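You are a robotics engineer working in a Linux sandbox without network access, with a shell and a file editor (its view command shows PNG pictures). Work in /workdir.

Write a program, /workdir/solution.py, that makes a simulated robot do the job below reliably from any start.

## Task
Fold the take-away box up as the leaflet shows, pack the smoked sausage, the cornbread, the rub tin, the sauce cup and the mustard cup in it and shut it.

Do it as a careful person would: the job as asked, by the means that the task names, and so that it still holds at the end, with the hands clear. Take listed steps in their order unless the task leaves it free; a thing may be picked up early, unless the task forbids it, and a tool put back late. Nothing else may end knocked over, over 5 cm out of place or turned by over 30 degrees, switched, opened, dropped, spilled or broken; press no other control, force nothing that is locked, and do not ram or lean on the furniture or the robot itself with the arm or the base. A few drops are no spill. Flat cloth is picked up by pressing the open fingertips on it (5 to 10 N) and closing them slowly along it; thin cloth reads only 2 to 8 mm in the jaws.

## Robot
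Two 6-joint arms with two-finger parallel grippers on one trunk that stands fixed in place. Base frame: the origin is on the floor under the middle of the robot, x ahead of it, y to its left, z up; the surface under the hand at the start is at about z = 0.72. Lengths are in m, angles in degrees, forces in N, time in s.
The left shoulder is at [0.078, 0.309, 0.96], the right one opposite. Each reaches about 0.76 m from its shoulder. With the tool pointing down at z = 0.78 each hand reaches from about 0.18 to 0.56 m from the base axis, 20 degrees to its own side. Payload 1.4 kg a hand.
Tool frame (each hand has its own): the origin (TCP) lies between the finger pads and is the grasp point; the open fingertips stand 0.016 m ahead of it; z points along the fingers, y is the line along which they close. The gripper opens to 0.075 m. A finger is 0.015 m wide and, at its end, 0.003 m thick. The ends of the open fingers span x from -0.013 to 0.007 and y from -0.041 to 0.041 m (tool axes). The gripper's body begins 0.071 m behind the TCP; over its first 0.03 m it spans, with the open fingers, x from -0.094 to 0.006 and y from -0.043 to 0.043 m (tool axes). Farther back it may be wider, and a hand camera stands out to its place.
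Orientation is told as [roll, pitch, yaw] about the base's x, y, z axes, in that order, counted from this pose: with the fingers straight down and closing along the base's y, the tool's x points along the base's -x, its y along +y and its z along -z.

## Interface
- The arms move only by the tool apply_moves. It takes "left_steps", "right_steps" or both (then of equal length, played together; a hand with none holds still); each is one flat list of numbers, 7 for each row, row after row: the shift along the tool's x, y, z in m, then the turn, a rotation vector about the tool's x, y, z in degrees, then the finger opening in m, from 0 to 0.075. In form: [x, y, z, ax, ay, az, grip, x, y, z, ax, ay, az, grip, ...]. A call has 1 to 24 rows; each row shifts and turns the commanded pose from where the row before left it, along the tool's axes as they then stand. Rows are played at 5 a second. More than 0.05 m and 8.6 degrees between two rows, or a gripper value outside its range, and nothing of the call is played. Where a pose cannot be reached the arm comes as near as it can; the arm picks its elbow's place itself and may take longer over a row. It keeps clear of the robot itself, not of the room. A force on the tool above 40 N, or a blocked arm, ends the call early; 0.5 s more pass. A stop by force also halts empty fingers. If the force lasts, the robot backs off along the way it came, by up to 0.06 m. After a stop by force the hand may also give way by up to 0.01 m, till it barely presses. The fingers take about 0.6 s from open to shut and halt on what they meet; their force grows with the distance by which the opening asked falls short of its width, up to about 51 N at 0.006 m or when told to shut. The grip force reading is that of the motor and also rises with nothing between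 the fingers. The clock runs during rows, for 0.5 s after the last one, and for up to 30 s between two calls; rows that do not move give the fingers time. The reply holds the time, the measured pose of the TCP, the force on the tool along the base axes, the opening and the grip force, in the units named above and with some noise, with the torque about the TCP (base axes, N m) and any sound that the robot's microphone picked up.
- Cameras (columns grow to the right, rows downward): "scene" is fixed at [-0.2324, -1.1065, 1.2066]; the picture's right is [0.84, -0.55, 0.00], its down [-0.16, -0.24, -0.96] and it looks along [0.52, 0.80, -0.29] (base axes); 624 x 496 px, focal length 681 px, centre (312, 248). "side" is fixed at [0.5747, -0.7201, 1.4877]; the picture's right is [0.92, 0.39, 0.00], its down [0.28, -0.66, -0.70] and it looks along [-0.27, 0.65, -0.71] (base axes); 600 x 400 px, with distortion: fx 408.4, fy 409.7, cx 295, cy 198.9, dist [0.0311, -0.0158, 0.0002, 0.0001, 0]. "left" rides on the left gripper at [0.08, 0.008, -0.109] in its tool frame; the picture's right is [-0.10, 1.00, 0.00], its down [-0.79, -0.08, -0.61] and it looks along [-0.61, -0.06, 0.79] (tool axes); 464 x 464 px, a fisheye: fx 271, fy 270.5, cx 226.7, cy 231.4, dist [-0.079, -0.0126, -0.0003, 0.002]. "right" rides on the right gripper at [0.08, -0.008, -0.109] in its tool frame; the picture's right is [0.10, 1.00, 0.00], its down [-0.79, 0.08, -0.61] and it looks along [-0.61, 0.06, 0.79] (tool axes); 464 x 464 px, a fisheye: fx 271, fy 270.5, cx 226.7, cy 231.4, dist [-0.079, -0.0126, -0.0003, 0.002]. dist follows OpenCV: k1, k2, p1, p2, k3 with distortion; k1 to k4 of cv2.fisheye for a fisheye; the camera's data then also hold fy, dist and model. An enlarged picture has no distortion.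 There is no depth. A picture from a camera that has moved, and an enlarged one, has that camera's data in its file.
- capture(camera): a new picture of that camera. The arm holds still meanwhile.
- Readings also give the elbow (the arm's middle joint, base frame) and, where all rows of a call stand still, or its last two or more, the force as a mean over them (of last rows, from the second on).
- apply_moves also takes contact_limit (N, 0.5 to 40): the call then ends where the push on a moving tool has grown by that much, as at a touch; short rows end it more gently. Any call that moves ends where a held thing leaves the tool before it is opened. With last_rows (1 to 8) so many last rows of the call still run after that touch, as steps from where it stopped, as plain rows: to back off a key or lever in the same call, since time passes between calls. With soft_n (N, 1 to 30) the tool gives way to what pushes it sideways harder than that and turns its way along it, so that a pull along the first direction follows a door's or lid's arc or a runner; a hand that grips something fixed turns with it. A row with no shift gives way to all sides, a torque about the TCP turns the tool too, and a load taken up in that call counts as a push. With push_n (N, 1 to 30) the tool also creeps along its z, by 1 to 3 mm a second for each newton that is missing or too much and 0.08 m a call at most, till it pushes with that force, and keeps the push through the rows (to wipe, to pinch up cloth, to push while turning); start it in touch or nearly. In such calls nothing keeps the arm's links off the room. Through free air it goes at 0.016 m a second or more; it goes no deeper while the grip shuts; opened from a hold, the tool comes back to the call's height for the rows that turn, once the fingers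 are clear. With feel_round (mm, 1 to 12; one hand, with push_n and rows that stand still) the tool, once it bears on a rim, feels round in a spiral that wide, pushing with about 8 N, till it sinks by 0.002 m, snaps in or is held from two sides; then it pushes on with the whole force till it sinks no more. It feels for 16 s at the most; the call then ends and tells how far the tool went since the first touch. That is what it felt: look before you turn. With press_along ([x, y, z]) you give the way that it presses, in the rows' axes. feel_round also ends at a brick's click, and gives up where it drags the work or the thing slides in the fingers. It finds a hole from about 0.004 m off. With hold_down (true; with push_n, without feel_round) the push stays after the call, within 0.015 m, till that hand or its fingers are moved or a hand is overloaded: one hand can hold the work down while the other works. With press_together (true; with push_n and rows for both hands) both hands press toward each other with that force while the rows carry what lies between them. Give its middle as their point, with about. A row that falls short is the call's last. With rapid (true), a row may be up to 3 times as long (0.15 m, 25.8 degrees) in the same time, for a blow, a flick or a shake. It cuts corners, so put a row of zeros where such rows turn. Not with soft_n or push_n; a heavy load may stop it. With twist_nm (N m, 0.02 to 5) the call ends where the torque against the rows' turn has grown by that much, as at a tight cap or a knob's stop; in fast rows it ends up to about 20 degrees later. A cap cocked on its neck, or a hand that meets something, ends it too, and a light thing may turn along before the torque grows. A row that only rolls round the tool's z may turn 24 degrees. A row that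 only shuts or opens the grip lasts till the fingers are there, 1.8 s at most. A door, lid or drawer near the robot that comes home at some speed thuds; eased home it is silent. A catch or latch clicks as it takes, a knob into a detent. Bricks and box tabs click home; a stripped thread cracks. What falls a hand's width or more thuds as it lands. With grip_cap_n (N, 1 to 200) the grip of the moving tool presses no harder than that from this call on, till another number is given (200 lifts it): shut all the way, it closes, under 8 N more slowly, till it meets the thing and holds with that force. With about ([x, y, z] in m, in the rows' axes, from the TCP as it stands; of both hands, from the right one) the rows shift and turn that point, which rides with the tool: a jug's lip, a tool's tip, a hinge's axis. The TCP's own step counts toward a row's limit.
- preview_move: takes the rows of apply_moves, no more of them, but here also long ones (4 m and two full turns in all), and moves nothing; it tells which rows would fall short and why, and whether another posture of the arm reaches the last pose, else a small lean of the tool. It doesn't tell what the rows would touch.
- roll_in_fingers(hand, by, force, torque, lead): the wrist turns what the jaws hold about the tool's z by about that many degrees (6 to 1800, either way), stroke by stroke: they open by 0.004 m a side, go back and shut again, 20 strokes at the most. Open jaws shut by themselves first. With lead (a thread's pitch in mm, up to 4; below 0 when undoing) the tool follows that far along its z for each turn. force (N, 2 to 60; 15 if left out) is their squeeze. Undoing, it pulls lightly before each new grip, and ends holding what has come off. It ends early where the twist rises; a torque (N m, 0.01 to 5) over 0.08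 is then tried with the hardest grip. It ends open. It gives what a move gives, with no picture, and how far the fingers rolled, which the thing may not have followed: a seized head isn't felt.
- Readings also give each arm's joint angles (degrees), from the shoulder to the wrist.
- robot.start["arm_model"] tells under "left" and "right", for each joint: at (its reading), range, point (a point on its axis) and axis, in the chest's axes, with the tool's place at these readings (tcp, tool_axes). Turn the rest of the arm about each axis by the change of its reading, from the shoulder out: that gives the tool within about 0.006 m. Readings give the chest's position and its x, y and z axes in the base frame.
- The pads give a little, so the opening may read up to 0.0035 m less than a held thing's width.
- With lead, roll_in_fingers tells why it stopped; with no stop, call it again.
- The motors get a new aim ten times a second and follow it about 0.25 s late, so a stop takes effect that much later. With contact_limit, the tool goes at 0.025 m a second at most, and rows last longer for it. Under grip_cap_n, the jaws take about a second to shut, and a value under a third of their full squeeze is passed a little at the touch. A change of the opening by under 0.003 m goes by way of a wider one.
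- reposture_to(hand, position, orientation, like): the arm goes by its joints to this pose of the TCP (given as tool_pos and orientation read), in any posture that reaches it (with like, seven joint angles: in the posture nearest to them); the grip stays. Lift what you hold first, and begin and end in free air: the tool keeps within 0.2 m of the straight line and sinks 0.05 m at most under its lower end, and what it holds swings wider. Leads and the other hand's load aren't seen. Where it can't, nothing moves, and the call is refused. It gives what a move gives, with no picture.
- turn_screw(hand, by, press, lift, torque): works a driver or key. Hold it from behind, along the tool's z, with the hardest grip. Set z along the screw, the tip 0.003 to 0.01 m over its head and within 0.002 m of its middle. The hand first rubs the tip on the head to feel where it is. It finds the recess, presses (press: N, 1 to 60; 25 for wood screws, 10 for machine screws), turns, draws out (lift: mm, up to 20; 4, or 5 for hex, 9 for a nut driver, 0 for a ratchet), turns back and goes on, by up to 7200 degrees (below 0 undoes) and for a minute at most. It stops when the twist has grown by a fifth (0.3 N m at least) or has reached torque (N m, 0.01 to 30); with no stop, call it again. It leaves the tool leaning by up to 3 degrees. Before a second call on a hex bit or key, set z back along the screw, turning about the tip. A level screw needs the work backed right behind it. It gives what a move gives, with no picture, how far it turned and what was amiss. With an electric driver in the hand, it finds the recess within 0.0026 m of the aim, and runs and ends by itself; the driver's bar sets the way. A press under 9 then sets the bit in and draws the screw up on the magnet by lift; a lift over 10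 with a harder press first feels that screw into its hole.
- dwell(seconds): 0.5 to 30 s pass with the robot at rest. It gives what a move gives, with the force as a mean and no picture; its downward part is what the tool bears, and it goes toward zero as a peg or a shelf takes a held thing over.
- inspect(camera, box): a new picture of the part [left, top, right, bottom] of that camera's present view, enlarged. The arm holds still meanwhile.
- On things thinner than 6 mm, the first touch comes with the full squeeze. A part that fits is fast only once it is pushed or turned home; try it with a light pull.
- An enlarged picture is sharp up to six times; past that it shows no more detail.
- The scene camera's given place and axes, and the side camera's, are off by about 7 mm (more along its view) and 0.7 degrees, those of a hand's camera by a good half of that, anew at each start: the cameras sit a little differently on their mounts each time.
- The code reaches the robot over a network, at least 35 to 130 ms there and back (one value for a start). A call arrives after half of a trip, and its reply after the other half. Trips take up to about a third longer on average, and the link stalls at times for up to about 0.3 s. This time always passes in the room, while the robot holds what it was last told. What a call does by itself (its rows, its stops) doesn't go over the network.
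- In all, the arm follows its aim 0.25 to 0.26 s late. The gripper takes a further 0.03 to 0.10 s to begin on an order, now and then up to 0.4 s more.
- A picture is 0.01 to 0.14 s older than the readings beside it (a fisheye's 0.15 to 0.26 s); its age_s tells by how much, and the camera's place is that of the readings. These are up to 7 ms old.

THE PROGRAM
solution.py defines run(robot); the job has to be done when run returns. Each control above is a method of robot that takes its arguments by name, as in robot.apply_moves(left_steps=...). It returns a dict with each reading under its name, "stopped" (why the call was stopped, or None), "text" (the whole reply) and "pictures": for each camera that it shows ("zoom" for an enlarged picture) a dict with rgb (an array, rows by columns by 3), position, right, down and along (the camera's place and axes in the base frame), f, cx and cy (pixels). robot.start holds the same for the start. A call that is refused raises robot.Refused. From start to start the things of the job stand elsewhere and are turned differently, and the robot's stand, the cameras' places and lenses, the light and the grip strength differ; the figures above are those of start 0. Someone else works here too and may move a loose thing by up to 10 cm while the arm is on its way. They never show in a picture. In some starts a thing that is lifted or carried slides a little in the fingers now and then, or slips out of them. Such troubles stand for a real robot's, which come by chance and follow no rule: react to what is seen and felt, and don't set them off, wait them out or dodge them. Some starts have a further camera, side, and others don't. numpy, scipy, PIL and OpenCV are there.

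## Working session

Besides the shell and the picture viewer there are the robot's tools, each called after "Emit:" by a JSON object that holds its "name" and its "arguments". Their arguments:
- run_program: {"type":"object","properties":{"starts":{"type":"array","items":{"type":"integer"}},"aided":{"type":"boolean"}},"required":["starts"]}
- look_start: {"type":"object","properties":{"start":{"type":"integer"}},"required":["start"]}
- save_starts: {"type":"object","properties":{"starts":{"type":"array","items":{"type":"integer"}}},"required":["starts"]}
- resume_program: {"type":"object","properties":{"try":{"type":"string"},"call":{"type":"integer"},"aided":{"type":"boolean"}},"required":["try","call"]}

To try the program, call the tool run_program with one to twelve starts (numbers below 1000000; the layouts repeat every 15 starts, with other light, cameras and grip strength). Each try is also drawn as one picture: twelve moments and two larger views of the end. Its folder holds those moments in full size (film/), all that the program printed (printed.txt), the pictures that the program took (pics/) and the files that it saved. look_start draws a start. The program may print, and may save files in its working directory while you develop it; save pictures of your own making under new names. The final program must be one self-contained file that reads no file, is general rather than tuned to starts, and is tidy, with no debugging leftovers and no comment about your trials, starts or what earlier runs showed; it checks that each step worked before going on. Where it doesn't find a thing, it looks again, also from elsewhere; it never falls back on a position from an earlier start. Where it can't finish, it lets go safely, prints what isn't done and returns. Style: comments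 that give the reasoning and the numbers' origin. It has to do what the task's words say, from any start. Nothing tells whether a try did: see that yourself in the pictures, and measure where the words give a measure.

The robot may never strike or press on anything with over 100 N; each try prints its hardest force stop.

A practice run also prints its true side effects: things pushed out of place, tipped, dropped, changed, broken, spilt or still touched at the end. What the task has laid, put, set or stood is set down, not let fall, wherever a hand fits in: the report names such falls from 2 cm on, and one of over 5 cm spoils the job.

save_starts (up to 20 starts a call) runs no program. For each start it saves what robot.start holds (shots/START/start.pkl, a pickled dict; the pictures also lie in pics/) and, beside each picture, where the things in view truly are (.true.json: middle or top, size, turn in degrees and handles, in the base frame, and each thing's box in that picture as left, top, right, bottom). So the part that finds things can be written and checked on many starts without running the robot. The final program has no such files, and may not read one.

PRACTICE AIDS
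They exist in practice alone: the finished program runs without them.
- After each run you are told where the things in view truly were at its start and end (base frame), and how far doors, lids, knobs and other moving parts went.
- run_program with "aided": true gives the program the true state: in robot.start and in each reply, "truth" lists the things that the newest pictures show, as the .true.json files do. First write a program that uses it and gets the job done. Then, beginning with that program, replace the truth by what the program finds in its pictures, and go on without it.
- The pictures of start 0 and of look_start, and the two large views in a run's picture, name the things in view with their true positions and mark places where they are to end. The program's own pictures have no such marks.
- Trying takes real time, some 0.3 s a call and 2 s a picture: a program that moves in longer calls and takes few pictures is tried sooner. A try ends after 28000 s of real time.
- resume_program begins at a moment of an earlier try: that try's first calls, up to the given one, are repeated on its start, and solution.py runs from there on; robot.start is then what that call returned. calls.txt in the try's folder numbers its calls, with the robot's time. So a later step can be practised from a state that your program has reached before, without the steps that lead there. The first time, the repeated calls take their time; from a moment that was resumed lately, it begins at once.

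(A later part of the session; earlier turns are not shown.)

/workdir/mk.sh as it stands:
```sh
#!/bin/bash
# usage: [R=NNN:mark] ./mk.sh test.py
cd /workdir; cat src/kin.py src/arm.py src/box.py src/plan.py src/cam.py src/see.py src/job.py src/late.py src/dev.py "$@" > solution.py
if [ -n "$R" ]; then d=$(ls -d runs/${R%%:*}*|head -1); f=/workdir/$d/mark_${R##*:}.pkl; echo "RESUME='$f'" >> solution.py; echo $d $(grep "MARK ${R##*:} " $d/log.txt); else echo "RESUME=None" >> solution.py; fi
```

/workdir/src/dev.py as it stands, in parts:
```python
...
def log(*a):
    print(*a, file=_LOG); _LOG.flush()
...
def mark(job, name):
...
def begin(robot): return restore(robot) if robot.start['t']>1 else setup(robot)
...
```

```bash
cd /workdir; cat src/cam.py src/see.py; cat place.py; ls runs/041_start22 runs/048*
```

```text
# ---------------------------------------------------------------- pictures

# The hand cameras' nominal mounts, and the silhouette of a finger as they see it (tool axes, y from the pad outward).
MOUNTS = {s: pose([0.08, -0.0077 * s, -0.1096], RZ(-5.58 * s) @ RY(-37.73) @ RZ(90)) for s in (1, -1)}
FINGER = np.array([[-.0381, 0, -.03], [-.0066, 0, .016], [.0066, 0, .016], [.0066, .0027, .016], [.007, .00716, -.0113], [.007, .02117, -.045]])


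class View:
    """A hand camera's fisheye picture, with the camera's pose T."""

    def __init__(self, picture, T):
        self.T, self.k = T, np.array([1, *picture['dist']])[::-1]
        self.f, self.c = np.array([picture['f'], picture['fy']]), np.array([picture['cx'], picture['cy']])
        self.rgb = np.asarray(picture['rgb'], np.float32) + 1
        red, green, blue = cv2.split(cv2.GaussianBlur(self.rgb, (0, 0), 0.7))
        # Blue over red is blind to shade: about 0.55 on the wood, 0.06 more on the card, 0.9 or more on greys and whites.
        self.pale, self.light = blue / red, np.log(self.rgb.mean(-1))
        warm = (self.pale < 0.78) & (self.pale > 0.36) & (red > 45) & (green > 0.68 * red) & (green < red)
        self.warm = cv2.erode(cv2.morphologyEx(np.uint8(warm), cv2.MORPH_CLOSE, np.ones((3, 3))), np.ones((4, 4))).astype(np.float32)

    def pix(self, X):
        d = (X - self.T[:3, 3]) @ self.T[:3, :3]
        r = norm(d[..., :2]) + 1e-12
        t = np.arctan2(r, d[..., 2])
        return d[..., :2] * (t * np.polyval(self.k, np.minimum(t, 1.25) ** 2) / r)[..., None] * self.f + self.c

    def ray(self, uv):
        m = (uv - self.c) / self.f
        t = r = norm(m) + 1e-12
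        for _ in range(12):
            t = r / np.polyval(self.k, np.minimum(t, 1.25) ** 2)
        return np.concatenate([m * (np.sin(t) / r)[..., None], np.cos(t)[..., None]], -1) @ self.T[:3, :3].T

    def hit(self, uv, z):
        d = self.ray(uv)
        return self.T[:3, 3] + d * (z - self.T[2, 3]) / np.minimum(d[..., 2:], -1e-3)

    def sample(self, X, *images):
        uv = np.float32(self.pix(X)).reshape(len(X), -1, 2)
        return [cv2.remap(image, uv[..., 0], uv[..., 1], cv2.INTER_LINEAR).reshape(X.shape[:-1] + image.shape[2:]) for image in images]


def moved(T, d):
    return pose(T[:3, 3] + d[:3], rv(d[3:]) @ T[:3, :3])


def offset(T, U):
    return np.r_[U[:3, 3] - T[:3, 3], logm(U[:3, :3] @ T[:3, :3].T)]


def slope(f, x, h=1e-6):
    y = f(x)
    return np.array([f(x + h * e) - y for e in np.eye(len(x))]).T / h


def pieces(a, b, length, trim=0.0):
    """A line cut into short pieces: their middles and spans."""
    a, b = np.asarray(a, float), np.asarray(b, float)
    a, b = a + trim * unit(b - a), b - trim * unit(b - a)
    n = max(1, round(norm(b - a) / length))
    return [(a + (b - a) * (i + 0.5) / n, (b - a) / n) for i in range(n)]


def align(view, middles, spans, across, respond, reaches, prior):
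    """Moves the view till model lines lie on what `respond` finds beside them, searching less and less far.
    prior is the covariance of the view's shift and turn; returns the one after, and which pieces fit."""
    start, d, information = view.T, np.zeros(6), np.linalg.inv(prior)
    for reach in reaches:
        o = np.arange(-reach - 0.006, reach + 0.0061, 0.0004)
        X = middles[:, None, None] + o[:, None, None] * across[:, None, None] + np.linspace(-0.5, 0.5, 7)[:, None] * spans[:, None, None]
        response = respond(X) * (np.abs(o) <= reach)
        k = (response * np.exp(-0.5 * (o / reach) ** 2)).argmax(1)
        found = response[np.arange(len(k)), k] > 1
        seen = middles + o[k, None] * across - view.T[:3, 3]
        rays = seen @ view.T[:3, :3]
        sigma = 0.00015 + 0.0012 * norm(seen)

        def miss(d):
            T = moved(start, d)
            return found * (unit(np.cross(spans, rays @ T[:3, :3].T)) * (middles - T[:3, 3])).sum(1) / sigma

        for _ in range(6):
            r, J = miss(d), slope(miss, d)
            w = 1 / (1 + (r / np.maximum(1.5, reach / 3 / sigma)) ** 2)
            H = information + J.T @ (w[:, None] * J)
            d = d - np.linalg.solve(H, information @ d + J.T @ (w * r))
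        view.T = moved(start, d)
    return np.linalg.inv(H), found & (np.abs(miss(d)) < 2)


def find_mount(picture, s, width):
    """Where the camera sits on the hand, from the open fingers against the bright table."""
    view = View(picture, MOUNTS[s])
    line = [p for a, b in zip(FINGER, FINGER[1:]) for p in pieces(a, b, 0.009, 0.1 * norm(b - a))]
    middles, spans = np.moveaxis(line, 1, 0)
    middles += [0, width / 2, 0]
    middles, spans = np.r_[middles, middles * [1, -1, 1]], np.r_[spans, spans * [-1, 1, -1]]

    def respond(X):
        red = view.sample(X, view.rgb[..., 0])[0].mean(-1)
        return smooth(red, 1.2, order=1) * (smooth(red, 1.2) < 175) / 6

    across = unit(np.cross(spans, middles - view.T[:3, 3]))
    good = align(view, middles, spans, across, respond, (0.012, 0.008, 0.004, 0.002, 0.001), np.diag([0.004] * 3 + [0.005] * 3) ** 2)[1]
    return view.T, good.mean()


# ---------------------------------------------------------------- seeing the box

def outline():
    """Short pieces of the panels' edges: panel, middle, span (card to its left), and whether on the panel's crease."""
    marks = []
    for name, (_, _, _, corners) in PANELS.items():
        corners = np.c_[corners, np.full(len(corners), CARD / 2)]
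        if np.cross(corners[1] - corners[0], corners[2] - corners[1])[2] < 0:
            corners = corners[::-1]
        for a, b in zip(corners, np.roll(corners, -1, 0)):
            creases = [n for n, (parent, point, out, _) in PANELS.items() if parent and name in (n, parent)
                       and max(abs(np.dot(p[:2] - point, out)) for p in (a, b)) < 1e-4]
            if norm(b - a) > 0.012 and creases in ([], [name]):
                marks += [(name, m, s, bool(creases)) for m, s in pieces(a, b, 0.018, 0.003)]
    return [np.array(column) for column in zip(*marks)]


MARK_PANEL, MARK_MIDDLE, MARK_SPAN, MARK_CREASE = outline()


def first_card(eye, X, places):
    """How far along the rays from the eye to the points X (at 1) they first meet a panel; 9 where none."""
    first = np.full(X.shape[:-1], 9.0)
    for name, T in places.items():
        e, d = apply(inv(T), eye), (X - eye) @ T[:3, :3]
        t = (CARD / 2 - e[2]) / (d[..., 2] + 1e-12)
        corners = np.array(PANELS[name][3])
        u, v = np.roll(corners, -1, 0) - corners, (e[:2] + t[..., None] * d[..., :2])[..., None, :] - corners
        side = u[:, 0] * v[..., 1] - u[:, 1] * v[..., 0]
        first = np.where(((side > 0).all(-1) | (side < 0).all(-1)) & (t > 0), np.minimum(first, t), first)
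    return first


def marks_seen(eye, angles, panels):
    """The marks of these panels that show from the eye (box frame): edges against the table, and flat creases."""
    places = unfold(angles)
    flat = MARK_CREASE & np.array([abs(angles.get(name, 0)) < 4 for name in MARK_PANEL])
    # The two creases of the front wall's top run together, and the slots and tabs blur the lines beside them.
    blurred = np.isin(MARK_PANEL, ['front', 'inner']) & (np.abs(np.abs(MARK_MIDDLE[:, 0]) - 0.055) < 0.025) & (angles.get('front', 0) < 45)
    use = np.isin(MARK_PANEL, panels) & ~blurred & ~(flat & np.isin(MARK_PANEL, ['top', 'inner']))
    T, flat = np.array([places[name] for name in MARK_PANEL[use]]), flat[use]
    middles, spans, normals = apply(T, MARK_MIDDLE[use]), mul(T[:, :3, :3], MARK_SPAN[use]), T[:, :3, 2]
    outward = unit(np.cross(spans, normals))
    across = unit(np.cross(spans, middles - eye))
    across = np.where(flat[:, None], outward, across * np.sign((across * outward).sum(1))[:, None])
    # A cut face looks as brown as the wood, so the paleness ends with the face that is turned to the eye.
    middles = middles + CARD / 2 * normals * np.sign(((eye - middles) * normals).sum(1))[:, None]
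    inner, outer, beyond = first_card(eye, middles + np.multiply.outer([-0.005, 0.004, 0.008], across), places)
    keep = np.where(flat, np.minimum(inner, outer) > 0.97, (inner < 9) & (inner > 0.9) & (np.minimum(outer, beyond) == 9))
    return middles[keep], spans[keep], across[keep], flat[keep]


def match_box(view, angles, panels, prior, reaches):
    """Aligns a view, posed in the box's frame, to the box."""
    middles, spans, across, crease = marks_seen(view.T[:3, 3], angles, panels)
    clear = view.sample(middles[:, None], view.warm)[0][:, 0] > 0.5
    if clear.sum() < 8:
        return prior, 0, 0
    shown = view.sample(middles[:, None] + np.multiply.outer(across, [-reaches[0], 0, reaches[0]]).swapaxes(1, 2), view.warm)[0].max(1) > 0.5
    middles, spans, across, crease = middles[shown], spans[shown], across[shown], crease[shown]

    def respond(X):
        pale, light, warm = (a.mean(-1) for a in view.sample(X, view.pale, view.light, view.warm))
        # A crease is a faint dark line 5 mm wide; anything much darker is a slit or a shadow.
        ridge = smooth(light, 4.5, order=2) * 20 / 0.005
        response = np.where(crease[:, None], ridge * (ridge < 16), -smooth(pale, 3.5, order=1) * 8.8 / 0.014)
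        return response * (smooth(warm, 5) > 0.97)

    after, good = align(view, middles, spans, across, respond, reaches, prior)
    visible = view.sample(middles[:, None] + np.multiply.outer(across, [-0.004, 0.004]).swapaxes(1, 2), view.warm)[0].min(1) > 0.9
    return after, good.sum(), good.sum() / max(visible.sum(), 1)


CELL = 0.005
GRID = np.stack(np.broadcast_arrays(np.arange(0, 0.95, CELL)[:, None], np.arange(-0.7, 0.9, CELL), TABLE + CARD), -1)


def best_places(maps, points, weights, yaws):
    """For each turn of a pattern of points, its best place on the table: (score, [x, y, turn]). weights(R) gives
    one weight for each point and map."""
    found = []
    for yaw in yaws:
        cells = np.rint(points @ RZ(yaw)[:2, :2].T / CELL).astype(int)
        n, score = np.abs(cells).max(), 0
        for image, weight in zip(maps, weights(RZ(yaw))):
            kernel = np.zeros((2 * n + 1, 2 * n + 1), np.float32)
            np.add.at(kernel, tuple(cells.T + n), weight)
            score = score + cv2.filter2D(image, -1, kernel, borderType=cv2.BORDER_CONSTANT)
        found.append((score.max(), np.r_[GRID.reshape(-1, 3)[score.argmax(), :2], rad(yaw)]))
    return found


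def spot_blank(view):
    """Likely poses of the flat blank, best first: where its outline runs along a rise in paleness, seen from above."""
    pale, warm = view.sample(GRID, view.pale, view.warm)
    valid = cv2.erode(np.float32(warm > 0.99), np.ones((3, 3)))
    rise = [cv2.GaussianBlur(np.clip(g, -0.02, 0.02) * valid, (0, 0), 1.6) for g in np.gradient(pale)]
    middles, spans, _, crease = marks_seen(10 * UP, {}, list(PANELS))
    found = best_places(rise, middles[~crease, :2], lambda R: (np.cross(UP, spans[~crease]) @ R.T).T, range(0, 360, 3))
    peaks = [f for i, f in enumerate(found) if f[0] >= max(found[(i + j) % len(found)][0] for j in range(-3, 4))]
    return [place for _, place in sorted(peaks, key=lambda f: -f[0])[:3]]


def map_table(views):
    """The leaflet and the two boards as cuboids, and for each cell of GRID how far inside the bare table it lies."""
    wood = white = 0
    for view in views:
        bright = view.rgb.min(-1) > 0.8 * np.median(view.rgb[..., 0][view.warm > 0]) if view.warm.any() else False
        sheet = cv2.morphologyEx(np.uint8(bright & (view.pale > 0.8)), cv2.MORPH_CLOSE, np.ones((5, 5)))
        # What is printed on the leaflet or lies on a board belongs to it.
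        for rim in cv2.findContours(sheet, cv2.RETR_EXTERNAL, cv2.CHAIN_APPROX_SIMPLE)[0]:
            if cv2.contourArea(rim) < 30000:
                cv2.fillPoly(sheet, [rim], 1)
        a, b = view.sample(GRID, view.warm * (1 - sheet), np.float32(sheet))
        wood, white = wood + a, white + b
    things = []
    evidence = np.clip(white - wood, -2, 2)
    # The leaflet, 0.42 m wide, leans back by 27 degrees from its foot and is 0.29 m long; the boards are 0.1 by 0.25 m.
    for low, high, yaws, lean, half in (((0, -.21), (.04, .21), range(-60, 101, 2), 27, (.05, .215, .145)),
                                        *[((-.05, -.12), (.05, .12), range(0, 180, 3), 0, (.052, .127, .018))] * 2):
        points = np.stack(np.meshgrid(*[np.arange(a - (0.0575 if lean else 0.0175), b + 0.02, CELL) for a, b in zip(low, high)]), -1).reshape(-1, 2)
        inside = ((points > low) & (points < high)).all(1)
        weight = np.where(inside, 1.0, -0.7 * (points[:, 0] < 0.04 if lean else 1))
        score, place = max(best_places([evidence], points, lambda R: [weight], yaws), key=lambda f: f[0])
        if score > 0.3 * inside.sum():
            foot = box_pose(place)
            things.append((foot @ pose([0, 0, 0], RY(lean)) @ pose([half[0] * bool(lean), 0, half[2]]), np.array(half)))
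            local = apply(inv(foot), GRID)
            covered = (local[..., 0] > -0.01) if lean else (np.abs(local[..., :2]) < np.add(high, 0.01)).all(-1)
            evidence = np.where(covered & (np.abs(local[..., 1]) < 0.21 + local[..., 0] * bool(lean)), 0, evidence).astype(np.float32)
    bare = cv2.morphologyEx(np.uint8(wood > 0.9), cv2.MORPH_OPEN, np.ones((7, 7)))
    return things, (cv2.distanceTransform(bare, cv2.DIST_L2, 5) - cv2.distanceTransform(1 - bare, cv2.DIST_L2, 5)) * CELL


def box_pose(b):
    return pose([b[0], b[1], TABLE], turn(2, b[2]))


class Sight:
    """A Kalman filter over what the pictures tell: each arm's joint offsets, and the box's place and turn."""

    def __init__(self, arms):
        self.arms, self.mounts = arms, dict(MOUNTS)
        self.x = np.zeros(15)
        self.P = np.diag(np.r_[np.tile(rad([1.2, 1.2, 1.2, 1.5, 1.5, 2.5]), 2), 0.05, 0.05, 0.15] ** 2)

    def joints(self, arm):
        return np.arange(6) + 6 * self.arms.index(arm)

    def camera(self, arm, qs, x=None):
        return fk(qs + (self.x if x is None else x)[self.joints(arm)], arm.s) @ self.mounts[arm.s]

    def loosen(self, shift, degrees):
        self.P[12:, 12:] += np.diag([shift, shift, rad(degrees)]) ** 2

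    def weigh(self, arm, qs, picture, angles, panels, reaches, x=None):
        """What a picture makes of the state: (marks that fit, their share of those in view, new state, new covariance)."""
        x0 = self.x if x is None else x
        own = self.joints(arm)
        P = self.P.copy()
        # Play in the gears and sag leave about 0.1 degrees a joint unexplained, partly changing with the posture.
        P[own, own] += rad(0.12) ** 2
        relative = lambda x: inv(box_pose(x[12:])) @ self.camera(arm, qs, x)
        view = View(picture, relative(x0))
        J = slope(lambda x: offset(view.T, relative(x)), x0)
        noise = J[:, own] @ J[:, own].T * rad(0.1) ** 2 + np.diag([0.0004] * 3 + [0.0015] * 3) ** 2
        S = J @ P @ J.T + noise
        after, count, share = match_box(view, angles, panels, S, reaches)
        x = x0
        for _ in range(3):
            J = slope(lambda x: offset(view.T, relative(x)), x)
            K = P @ J.T @ np.linalg.inv(J @ P @ J.T + noise)
            x = x0 + K @ (J @ (x - x0) - offset(view.T, relative(x)))
        return count, share, x, P - K @ (J @ P @ J.T + noise - after) @ K.T
# cost of plans vs. box placement (no obstacles). usage: from place import *
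import os,pickle,time,sys,numpy as np
_st=pickle.load(open('/workdir/runs/037_start22/survey.pkl','rb'))[0]
os.chdir('/tmp'); _n=__name__; exec(open('/workdir/solution.py').read()); log=print
class _R: start=_st; Refused=KeyError
def make(x,y,yaw,**ang):
    j=Job(_R); j.B=pose([x,y,.72],RZ(yaw)); j.bare=np.ones(GRID.shape[:2]); j.angles.update(ang); j.goods={}
    for a in j.rig.arms: a.qd=j.home(a)
    return j
def why(j,p,card=None):
    a=p.arm; C=p.C[:len(p.q)]; T=fk(p.q,a.s)
    return '%s c%.1f room%.0f body%.0f tab%.0f z%s x%s'%(a.side[0],p.cost,np.degrees(ik(T,a.s)[1].min()),body_gap(C).min()*1e3,(C[...,2]-RADII-TABLE)[:,4:].min()*1e3,T[-1,:3,2].round(1),T[-1,:3,0].round(1))
SIDES={'side+':90,'side-':90}
EARS={**SIDES,**{e+s:82 for e in('front ear','back ear') for s in'+-'}}
FRONT={**EARS,'front':90,'top':90,'inner':90,'front ear+':90,'front ear-':90}
ALL={**FRONT,'flap':95,'wing+':82,'wing-':82}
def marked(f,**ang):
    global RESUME; RESUME=f; j=restore(_R)[0]; j.angles.update(ang); return j
runs/041_start22:
calls.txt
film
film.png
log.txt
looks.pkl
mark_s1.pkl
mark_s2.pkl
mark_s3.pkl
mark_s4.pkl
mark_s5.pkl
mark_s6.pkl
mark_s7.pkl
pics
printed.txt
solution.py

runs/048_start22:
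calls.txt
film
film.png
log.txt
looks.pkl
mark_s10.pkl
mark_s8.pkl
mark_s9.pkl
pics
printed.txt
solution.py
```

```bash
cd /workdir; cat > t16.py <<'E'
def main(robot):
    job,rig,L,R=begin(robot); mark(job,'s0')
    log(job.fixed)
E
./mk.sh t16.py
```

```text
(no output)
```

Emit:
{"name": "run_program", "arguments": {"starts": [0,2,3,4,5,8,9,10,11,12,13,14], "aided": true}}

```text
start 0: the program ran to its end; ended at 10 s after 10 calls; force stops 0; side effects: none; picture: runs/049_start0/film.png
truly, at the start (base frame, m): take-away box middle [0.472, 0.021, 0.721], turned 153.0 degrees; smoked sausage middle [0.554, 0.41, 0.739], turned 106.0 degrees; take-away box inside top [0.472, 0.02, 0.723], turned 153.0 degrees; cornbread middle [0.587, 0.294, 0.741], turned 16.0 degrees; rub tin middle [0.291, -0.408, 0.739], turned 91.0 degrees; sauce cup middle [0.461, -0.406, 0.742], turned 91.0 degrees; mustard cup middle [0.376, -0.407, 0.742], turned 91.0 degrees; take-away box lid middle [0.371, -0.181, 0.721], turned to 0.0 degrees (shut 90.0, open 0.0); take-away box lid flap middle [0.323, -0.276, 0.721], turned to 0.0 degrees (shut 90.0, open 0.0); take-away box right lid wing middle [0.264, -0.131, 0.721], turned to 0.0 degrees (shut 90.0, open 0.0); take-away box left lid wing middle [0.474, -0.237, 0.721], turned to 0.0 degrees (shut 90.0, open 0.0); take-away box back wall middle [0.42, -0.082, 0.721], turned to -0.0 degrees (shut 90.0, open 0.0); take-away box right back ear middle [0.306, -0.024, 0.721], turned to 0.0 degrees (shut 90.0, open 0.0); sauce board middle [0.376, -0.407, 0.724], turned 91.0 degrees; take-away box left back ear middle [0.535, -0.139, 0.721], turned to 0.0 degrees (shut 90.0, open 0.0); serving board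 middle [0.566, 0.366, 0.725], turned 16.0 degrees
truly, at the end (base frame, m): take-away box middle [0.472, 0.021, 0.721], turned 153.0 degrees; smoked sausage middle [0.554, 0.41, 0.739], turned 106.0 degrees; take-away box inside top [0.472, 0.02, 0.723], turned 153.0 degrees; cornbread middle [0.587, 0.294, 0.741], turned 16.0 degrees; rub tin middle [0.291, -0.408, 0.739], turned 91.0 degrees; sauce cup middle [0.461, -0.406, 0.742], turned 91.0 degrees; mustard cup middle [0.376, -0.407, 0.742], turned 91.0 degrees; sauce board middle [0.376, -0.407, 0.724], turned 91.0 degrees; take-away box right side middle [0.358, 0.079, 0.721], turned to 0.0 degrees (shut 90.0, open 0.0); take-away box right back ear middle [0.306, -0.024, 0.721], turned to 0.0 degrees (shut 90.0, open 0.0); take-away box right front ear middle [0.41, 0.182, 0.721], turned to -0.0 degrees (shut 90.0, open 0.0); take-away box lid flap middle [0.323, -0.276, 0.721], turned to 0.0 degrees (shut 90.0, open 0.0); take-away box back wall middle [0.42, -0.082, 0.721], turned to -0.0 degrees (shut 90.0, open 0.0); take-away box front wall middle [0.525, 0.125, 0.721], turned to -0.0 degrees (shut 90.0, open 0.0); take-away box right lid wing middle [0.264, -0.131, 0.721], turned to 0.0 degrees (shut 90.0, open 0.0); take-away box left lid wing middle [0.474, -0.237, 0.721], turned to 0.0 degrees (shut 90.0, open 0.0)
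truly, parts that move: take-away box lid turns from 90 (shut) to 0 (open) degrees: 0 at the start, 0 to 0 on the way, 0 at the end; take-away box lid flap turns from 90 (shut) to 0 (open) degrees: 0 at the start, 0 to 0 on the way, 0 at the end; take-away box right lid wing turns from 90 (shut) to 0 (open) degrees: 0 at the start, 0 to 0 on the way, 0 at the end; take-away box left lid wing turns from 90 (shut) to 0 (open) degrees: 0 at the start, 0 to 0 on the way, 0 at the end; take-away box back wall turns from 90 (shut) to 0 (open) degrees: -0 at the start, -0 to -0 on the way, -0 at the end; take-away box right back ear turns from 90 (shut) to 0 (open) degrees: 0 at the start, 0 to 0 on the way, 0 at the end; take-away box left back ear turns from 90 (shut) to 0 (open) degrees: 0 at the start, 0 to 0 on the way, 0 at the end; take-away box right side turns from 90 (shut) to 0 (open) degrees: 0 at the start, 0 to 0 on the way, 0 at the end

start 2: the program ran to its end; ended at 10 s after 10 calls; force stops 0; side effects: none; picture: runs/049_start2/film.png
truly, at the start (base frame, m): take-away box middle [0.483, -0.03, 0.721], turned 171.0 degrees; smoked sausage middle [0.509, 0.403, 0.739], turned 150.0 degrees; take-away box inside top [0.483, -0.031, 0.723], turned 171.0 degrees; cornbread middle [0.613, 0.342, 0.741], turned 60.0 degrees; rub tin middle [0.737, -0.39, 0.739], turned -78.0 degrees; sauce cup middle [0.571, -0.425, 0.742], turned -78.0 degrees; mustard cup middle [0.654, -0.407, 0.742], turned -78.0 degrees; take-away box right front ear middle [0.374, 0.103, 0.721], turned to -0.0 degrees (shut 90.0, open 0.0); take-away box wall top middle [0.505, 0.114, 0.721], turned to -0.0 degrees (shut 90.0, open 0.0); take-away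 box inner wall middle [0.51, 0.143, 0.721], turned to -0.0 degrees (shut 90.0, open 0.0); take-away box front wall middle [0.501, 0.085, 0.721], turned to -0.0 degrees (shut 90.0, open 0.0); take-away box right side middle [0.356, -0.01, 0.721], turned to 0.0 degrees (shut 90.0, open 0.0); take-away box left front ear middle [0.627, 0.064, 0.721], turned to -0.0 degrees (shut 90.0, open 0.0); take-away box right back ear middle [0.339, -0.124, 0.721], turned to 0.0 degrees (shut 90.0, open 0.0); serving board middle [0.548, 0.38, 0.725], turned 60.0 degrees; take-away box back wall middle [0.465, -0.144, 0.721], turned to -0.0 degrees (shut 90.0, open 0.0)
truly, at the end (base frame, m): take-away box middle [0.483, -0.03, 0.721], turned 171.0 degrees; smoked sausage middle [0.509, 0.403, 0.739], turned 150.0 degrees; take-away box inside top [0.483, -0.031, 0.723], turned 171.0 degrees; cornbread middle [0.613, 0.342, 0.741], turned 60.0 degrees; rub tin middle [0.737, -0.39, 0.739], turned -78.0 degrees; sauce cup middle [0.571, -0.425, 0.742], turned -78.0 degrees; mustard cup middle [0.654, -0.407, 0.742], turned -78.0 degrees; take-away box right front ear middle [0.374, 0.103, 0.721], turned to -0.0 degrees (shut 90.0, open 0.0); take-away box right side middle [0.356, -0.01, 0.721], turned to 0.0 degrees (shut 90.0, open 0.0); take-away box lid flap middle [0.432, -0.358, 0.721], turned to 0.0 degrees (shut 90.0, open 0.0); take-away box front wall middle [0.501, 0.085, 0.721], turned to -0.0 degrees (shut 90.0, open 0.0); take-away box wall top middle [0.505, 0.114, 0.721], turned to -0.0 degrees (shut 90.0, open 0.0); take-away box right lid wing middle [0.332, -0.239, 0.721], turned to 0.0 degrees (shut 90.0, open 0.0); take-away box inner wall middle [0.51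, 0.143, 0.721], turned to -0.0 degrees (shut 90.0, open 0.0); take-away box lid middle [0.448, -0.253, 0.721], turned to 0.0 degrees (shut 90.0, open 0.0); take-away box right back ear middle [0.339, -0.124, 0.721], turned to 0.0 degrees (shut 90.0, open 0.0)
truly, parts that move: take-away box right front ear turns from 90 (shut) to 0 (open) degrees: -0 at the start, -0 to -0 on the way, -0 at the end; take-away box wall top turns from 90 (shut) to 0 (open) degrees: -0 at the start, -0 to -0 on the way, -0 at the end; take-away box inner wall turns from 90 (shut) to 0 (open) degrees: -0 at the start, -0 to -0 on the way, -0 at the end; take-away box front wall turns from 90 (shut) to 0 (open) degrees: -0 at the start, -0 to -0 on the way, -0 at the end; take-away box right side turns from 90 (shut) to 0 (open) degrees: 0 at the start, 0 to 0 on the way, 0 at the end; take-away box left front ear turns from 90 (shut) to 0 (open) degrees: -0 at the start, -0 to -0 on the way, -0 at the end; take-away box right back ear turns from 90 (shut) to 0 (open) degrees: 0 at the start, 0 to 0 on the way, 0 at the end; take-away box back wall turns from 90 (shut) to 0 (open) degrees: -0 at the start, -0 to -0 on the way, -0 at the end

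start 3: the program ran to its end; ended at 10 s after 10 calls; force stops 0; side effects: none; picture: runs/049_start3/film.png
truly, at the start (base frame, m): take-away box middle [0.501, -0.132, 0.721], turned 7.0 degrees; smoked sausage middle [0.395, 0.356, 0.739], turned -142.0 degrees; take-away box inside top [0.5, -0.13, 0.723], turned 7.0 degrees; cornbread middle [0.489, 0.43, 0.741], turned 128.0 degrees; rub tin middle [0.57, -0.42, 0.739], turned -87.0 degrees; sauce cup middle [0.4, -0.428, 0.742], turned -87.0 degrees; mustard cup middle [0.485, -0.424, 0.742], turned -87.0 degrees; serving board middle [0.43, 0.384, 0.725], turned 128.0 degrees; take-away box lid flap middle [0.463, 0.198, 0.721], turned to 0.0 degrees (shut 90.0, open 0.0); sauce board middle [0.485, -0.424, 0.724], turned -87.0 degrees; smoker lid middle [0.161, 0.799, 0.872], turned to -0.0 degrees (shut 0.0, open 102.0); take-away box left front ear middle [0.387, -0.261, 0.721], turned to -0.0 degrees (shut 90.0, open 0.0); take-away box left lid wing middle [0.357, 0.083, 0.721], turned to 0.0 degrees (shut 90.0, open 0.0); take-away box lid middle [0.475, 0.093, 0.721], turned to 0.0 degrees (shut 90.0, open 0.0)
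truly, at the end (base frame, m): take-away box middle [0.501, -0.132, 0.721], turned 7.0 degrees; smoked sausage middle [0.395, 0.356, 0.739], turned -142.0 degrees; take-away box inside top [0.5, -0.13, 0.723], turned 7.0 degrees; cornbread middle [0.489, 0.43, 0.741], turned 128.0 degrees; rub tin middle [0.57, -0.42, 0.739], turned -87.0 degrees; sauce cup middle [0.4, -0.428, 0.742], turned -87.0 degrees; mustard cup middle [0.485, -0.424, 0.742], turned -87.0 degrees; take-away box left lid wing middle [0.357, 0.083, 0.721], turned to 0.0 degrees (shut 90.0, open 0.0); sauce board middle [0.485, -0.424, 0.724], turned -87.0 degrees; take-away box left back ear middle [0.36, -0.032, 0.721], turned to 0.0 degrees (shut 90.0, open 0.0); take-away box lid middle [0.475, 0.093, 0.721], turned to 0.0 degrees (shut 90.0, open 0.0); take-away box left front ear middle [0.387, -0.261, 0.721], turned to -0.0 degrees (shut 90.0, open 0.0); take-away box lid flap middle [0.463, 0.198, 0.721], turned to 0.0 degrees (shut 90.0, open 0.0); take-away box back wall middle [0.487, -0.017, 0.721], turned to -0.0 degrees (shut 90.0, open 0.0); take-away box inner wall middle [0.521, -0.306, 0.721], turned to 0.0 degrees (shut 90.0, open 0.0); take-away box wall top middle [0.517, -0.277, 0.721], turned to -0.0 degrees (shut 90.0, open 0.0)
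truly, parts that move: take-away box lid flap turns from 90 (shut) to 0 (open) degrees: 0 at the start, 0 to 0 on the way, 0 at the end; smoker lid turns from 0 (shut) to 102 (open) degrees: -0 at the start, -0 to -0 on the way, -0 at the end; take-away box left front ear turns from 90 (shut) to 0 (open) degrees: -0 at the start, -0 to -0 on the way, -0 at the end; take-away box left lid wing turns from 90 (shut) to 0 (open) degrees: 0 at the start, 0 to 0 on the way, 0 at the end; take-away box lid turns from 90 (shut) to 0 (open) degrees: 0 at the start, 0 to 0 on the way, 0 at the end; take-away box inner wall turns from 90 (shut) to 0 (open) degrees: 0 at the start, 0 to 0 on the way, 0 at the end; take-away box wall top turns from 90 (shut) to 0 (open) degrees: -0 at the start, -0 to -0 on the way, -0 at the end; take-away box front wall turns from 90 (shut) to 0 (open) degrees: -0 at the start, -0 to -0 on the way, -0 at the end

start 4: the program ran to its end; ended at 11 s after 10 calls; force stops 0; side effects: none; picture: runs/049_start4/film.png
truly, at the start (base frame, m): take-away box middle [0.339, 0.024, 0.721], turned -167.0 degrees; smoked sausage middle [0.375, 0.336, 0.739], turned -139.0 degrees; take-away box inside top [0.339, 0.022, 0.723], turned -167.0 degrees; cornbread middle [0.466, 0.414, 0.741], turned 131.0 degrees; rub tin middle [0.451, -0.429, 0.739], turned -88.0 degrees; sauce cup middle [0.281, -0.434, 0.742], turned -88.0 degrees; mustard cup middle [0.366, -0.432, 0.742], turned -88.0 degrees; take-away box lid middle [0.388, -0.197, 0.721], turned to 0.0 degrees (shut 90.0, open 0.0); take-away box right lid wing middle [0.274, -0.226, 0.721], turned to 0.0 degrees (shut 90.0, open 0.0); take-away box back wall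 middle [0.364, -0.089, 0.721], turned to -0.0 degrees (shut 90.0, open 0.0); take-away box right side middle [0.214, -0.004, 0.721], turned to 0.0 degrees (shut 90.0, open 0.0); take-away box lid flap middle [0.411, -0.301, 0.721], turned to 0.0 degrees (shut 90.0, open 0.0); take-away box right back ear middle [0.239, -0.116, 0.721], turned to 0.0 degrees (shut 90.0, open 0.0); take-away box right front ear middle [0.189, 0.108, 0.721], turned to -0.0 degrees (shut 90.0, open 0.0); take-away box front wall middle [0.314, 0.137, 0.721], turned to -0.0 degrees (shut 90.0, open 0.0); take-away box left lid wing middle [0.504, -0.175, 0.721], turned to 0.0 degrees (shut 90.0, open 0.0)
truly, at the end (base frame, m): take-away box middle [0.339, 0.024, 0.721], turned -167.0 degrees; smoked sausage middle [0.375, 0.336, 0.739], turned -139.0 degrees; take-away box inside top [0.339, 0.022, 0.723], turned -167.0 degrees; cornbread middle [0.466, 0.414, 0.741], turned 131.0 degrees; rub tin middle [0.451, -0.429, 0.739], turned -88.0 degrees; sauce cup middle [0.281, -0.434, 0.742], turned -88.0 degrees; mustard cup middle [0.366, -0.432, 0.742], turned -88.0 degrees; take-away box front wall middle [0.314, 0.137, 0.721], turned to -0.0 degrees (shut 90.0, open 0.0); sauce board middle [0.366, -0.432, 0.724], turned -88.0 degrees; take-away box wall top middle [0.307, 0.166, 0.721], turned to -0.0 degrees (shut 90.0, open 0.0); take-away box inner wall middle [0.301, 0.194, 0.721], turned to -0.0 degrees (shut 90.0, open 0.0); take-away box right front ear middle [0.189, 0.108, 0.721], turned to -0.0 degrees (shut 90.0, open 0.0); take-away box right side middle [0.214, -0.004, 0.721], turned to 0.0 degrees (shut 90.0, open 0.0); take-away box left front ear middle [0.439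, 0.164, 0.721], turned to -0.0 degrees (shut 90.0, open 0.0); take-away box lid flap middle [0.411, -0.301, 0.721], turned to 0.0 degrees (shut 90.0, open 0.0); take-away box left side middle [0.464, 0.051, 0.721], turned to 0.0 degrees (shut 90.0, open 0.0)
truly, parts that move: take-away box lid turns from 90 (shut) to 0 (open) degrees: 0 at the start, 0 to 0 on the way, 0 at the end; take-away box right lid wing turns from 90 (shut) to 0 (open) degrees: 0 at the start, 0 to 0 on the way, 0 at the end; take-away box back wall turns from 90 (shut) to 0 (open) degrees: -0 at the start, -0 to -0 on the way, -0 at the end; take-away box right side turns from 90 (shut) to 0 (open) degrees: 0 at the start, 0 to 0 on the way, 0 at the end; take-away box lid flap turns from 90 (shut) to 0 (open) degrees: 0 at the start, 0 to 0 on the way, 0 at the end; take-away box right back ear turns from 90 (shut) to 0 (open) degrees: 0 at the start, 0 to 0 on the way, 0 at the end; take-away box right front ear turns from 90 (shut) to 0 (open) degrees: -0 at the start, -0 to -0 on the way, -0 at the end; take-away box front wall turns from 90 (shut) to 0 (open) degrees: -0 at the start, -0 to -0 on the way, -0 at the end

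start 5: the program ran to its end; ended at 11 s after 10 calls; force stops 0; side effects: none; picture: runs/049_start5/film.png
truly, at the start (base frame, m): take-away box middle [0.45, -0.016, 0.721], turned -175.0 degrees; smoked sausage middle [0.361, 0.318, 0.739], turned 168.0 degrees; take-away box inside top [0.45, -0.018, 0.723], turned -175.0 degrees; cornbread middle [0.479, 0.293, 0.741], turned 78.0 degrees; rub tin middle [0.501, -0.447, 0.739], turned -97.0 degrees; sauce cup middle [0.332, -0.426, 0.742], turned -97.0 degrees; mustard cup middle [0.416, -0.437, 0.742], turned -97.0 degrees; take-away box right lid wing middle [0.352, -0.255, 0.721], turned to 0.0 degrees (shut 90.0, open 0.0); take-away box lid flap middle [0.478, -0.347, 0.721], turned to 0.0 degrees (shut 90.0, open 0.0); take-away box lid middle [0.469, -0.242, 0.721], turned to 0.0 degrees (shut 90.0, open 0.0); sauce board middle [0.416, -0.437, 0.724], turned -97.0 degrees; take-away box right front ear middle [0.313, 0.087, 0.721], turned to -0.0 degrees (shut 90.0, open 0.0); take-away box right back ear middle [0.332, -0.142, 0.721], turned to 0.0 degrees (shut 90.0, open 0.0); take-away box right side middle [0.322, -0.027, 0.721], turned to 0.0 degrees (shut 90.0, open 0.0); take-away box back wall middle [0.46, -0.132, 0.721], turned to -0.0 degrees (shut 90.0, open 0.0); take-away box left lid wing middle [0.587, -0.235, 0.721], turned to 0.0 degrees (shut 90.0, open 0.0)
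truly, at the end (base frame, m): take-away box middle [0.45, -0.016, 0.721], turned -175.0 degrees; smoked sausage middle [0.361, 0.318, 0.739], turned 168.0 degrees; take-away box inside top [0.45, -0.018, 0.723], turned -175.0 degrees; cornbread middle [0.479, 0.293, 0.741], turned 78.0 degrees; rub tin middle [0.501, -0.447, 0.739], turned -97.0 degrees; sauce cup middle [0.332, -0.426, 0.742], turned -97.0 degrees; mustard cup middle [0.416, -0.437, 0.742], turned -97.0 degrees; take-away box right front ear middle [0.313, 0.087, 0.721], turned to -0.0 degrees (shut 90.0, open 0.0); sauce board middle [0.416, -0.437, 0.724], turned -97.0 degrees; take-away box wall top middle [0.438, 0.129, 0.721], turned to -0.0 degrees (shut 90.0, open 0.0); take-away box inner wall middle [0.435, 0.158, 0.721], turned to -0.0 degrees (shut 90.0, open 0.0); take-away box front wall middle [0.44, 0.099, 0.721], turned to -0.0 degrees (shut 90.0, open 0.0); take-away box right side middle [0.322, -0.027, 0.721], turned to 0.0 degrees (shut 90.0, open 0.0); take-away box lid flap middle [0.478, -0.347, 0.721], turned to 0.0 degrees (shut 90.0, open 0.0); take-away box right lid wing middle [0.352, -0.255, 0.721], turned to 0.0 degrees (shut 90.0, open 0.0); serving board middle [0.405, 0.308, 0.725], turned 78.0 degrees
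truly, parts that move: take-away box right lid wing turns from 90 (shut) to 0 (open) degrees: 0 at the start, 0 to 0 on the way, 0 at the end; take-away box lid flap turns from 90 (shut) to 0 (open) degrees: 0 at the start, 0 to 0 on the way, 0 at the end; take-away box lid turns from 90 (shut) to 0 (open) degrees: 0 at the start, 0 to 0 on the way, 0 at the end; take-away box right front ear turns from 90 (shut) to 0 (open) degrees: -0 at the start, -0 to -0 on the way, -0 at the end; take-away box right back ear turns from 90 (shut) to 0 (open) degrees: 0 at the start, 0 to 0 on the way, 0 at the end; take-away box right side turns from 90 (shut) to 0 (open) degrees: 0 at the start, 0 to 0 on the way, 0 at the end; take-away box back wall turns from 90 (shut) to 0 (open) degrees: -0 at the start, -0 to -0 on the way, -0 at the end; take-away box left lid wing turns from 90 (shut) to 0 (open) degrees: 0 at the start, 0 to 0 on the way, 0 at the end

start 8: the program ran to its end; ended at 10 s after 10 calls; force stops 0; side effects: none; picture: runs/049_start8/film.png
truly, at the start (base frame, m): take-away box middle [0.479, 0.031, 0.721], turned -174.0 degrees; smoked sausage middle [0.518, 0.46, 0.739], turned 69.0 degrees; take-away box inside top [0.48, 0.029, 0.723], turned -174.0 degrees; cornbread middle [0.476, 0.348, 0.741], turned -21.0 degrees; rub tin middle [0.554, -0.443, 0.739], turned -91.0 degrees; sauce cup middle [0.384, -0.441, 0.742], turned -91.0 degrees; mustard cup middle [0.469, -0.442, 0.742], turned -91.0 degrees; take-away box right front ear middle [0.34, 0.131, 0.721], turned to -0.0 degrees (shut 90.0, open 0.0); take-away box right side middle [0.352, 0.017, 0.721], turned to 0.0 degrees (shut 90.0, open 0.0); take-away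 box front wall middle [0.467, 0.146, 0.721], turned to -0.0 degrees (shut 90.0, open 0.0); take-away box wall top middle [0.464, 0.175, 0.721], turned to -0.0 degrees (shut 90.0, open 0.0); take-away box inner wall middle [0.461, 0.205, 0.721], turned to -0.0 degrees (shut 90.0, open 0.0); take-away box right back ear middle [0.364, -0.097, 0.721], turned to 0.0 degrees (shut 90.0, open 0.0); sauce board middle [0.469, -0.442, 0.724], turned -91.0 degrees; take-away box back wall middle [0.492, -0.085, 0.721], turned to -0.0 degrees (shut 90.0, open 0.0); take-away box left front ear middle [0.595, 0.158, 0.721], turned to -0.0 degrees (shut 90.0, open 0.0)
truly, at the end (base frame, m): take-away box middle [0.479, 0.031, 0.721], turned -174.0 degrees; smoked sausage middle [0.518, 0.46, 0.739], turned 69.0 degrees; take-away box inside top [0.48, 0.029, 0.723], turned -174.0 degrees; cornbread middle [0.476, 0.348, 0.741], turned -21.0 degrees; rub tin middle [0.554, -0.443, 0.739], turned -91.0 degrees; sauce cup middle [0.384, -0.441, 0.742], turned -91.0 degrees; mustard cup middle [0.469, -0.442, 0.742], turned -91.0 degrees; take-away box right front ear middle [0.34, 0.131, 0.721], turned to -0.0 degrees (shut 90.0, open 0.0); take-away box right side middle [0.352, 0.017, 0.721], turned to 0.0 degrees (shut 90.0, open 0.0); sauce board middle [0.469, -0.442, 0.724], turned -91.0 degrees; take-away box front wall middle [0.467, 0.146, 0.721], turned to -0.0 degrees (shut 90.0, open 0.0); take-away box wall top middle [0.464, 0.175, 0.721], turned to -0.0 degrees (shut 90.0, open 0.0); take-away box inner wall middle [0.461, 0.205, 0.721], turned to -0.0 degrees (shut 90.0, open 0.0); take-away box right back ear middle [0.364, -0.097, 0.721], turned to 0.0 degrees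 (shut 90.0, open 0.0); take-away box lid flap middle [0.515, -0.3, 0.721], turned to 0.0 degrees (shut 90.0, open 0.0); take-away box right lid wing middle [0.387, -0.21, 0.721], turned to 0.0 degrees (shut 90.0, open 0.0)
truly, parts that move: take-away box right front ear turns from 90 (shut) to 0 (open) degrees: -0 at the start, -0 to -0 on the way, -0 at the end; take-away box right side turns from 90 (shut) to 0 (open) degrees: 0 at the start, 0 to 0 on the way, 0 at the end; take-away box front wall turns from 90 (shut) to 0 (open) degrees: -0 at the start, -0 to -0 on the way, -0 at the end; take-away box wall top turns from 90 (shut) to 0 (open) degrees: -0 at the start, -0 to -0 on the way, -0 at the end; take-away box inner wall turns from 90 (shut) to 0 (open) degrees: -0 at the start, -0 to -0 on the way, -0 at the end; take-away box right back ear turns from 90 (shut) to 0 (open) degrees: 0 at the start, 0 to 0 on the way, 0 at the end; take-away box back wall turns from 90 (shut) to 0 (open) degrees: -0 at the start, -0 to -0 on the way, -0 at the end; take-away box left front ear turns from 90 (shut) to 0 (open) degrees: -0 at the start, -0 to -0 on the way, -0 at the end

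start 9: the program ran to its end; ended at 23 s after 18 calls; force stops 0; side effects: none; picture: runs/049_start9/film.png
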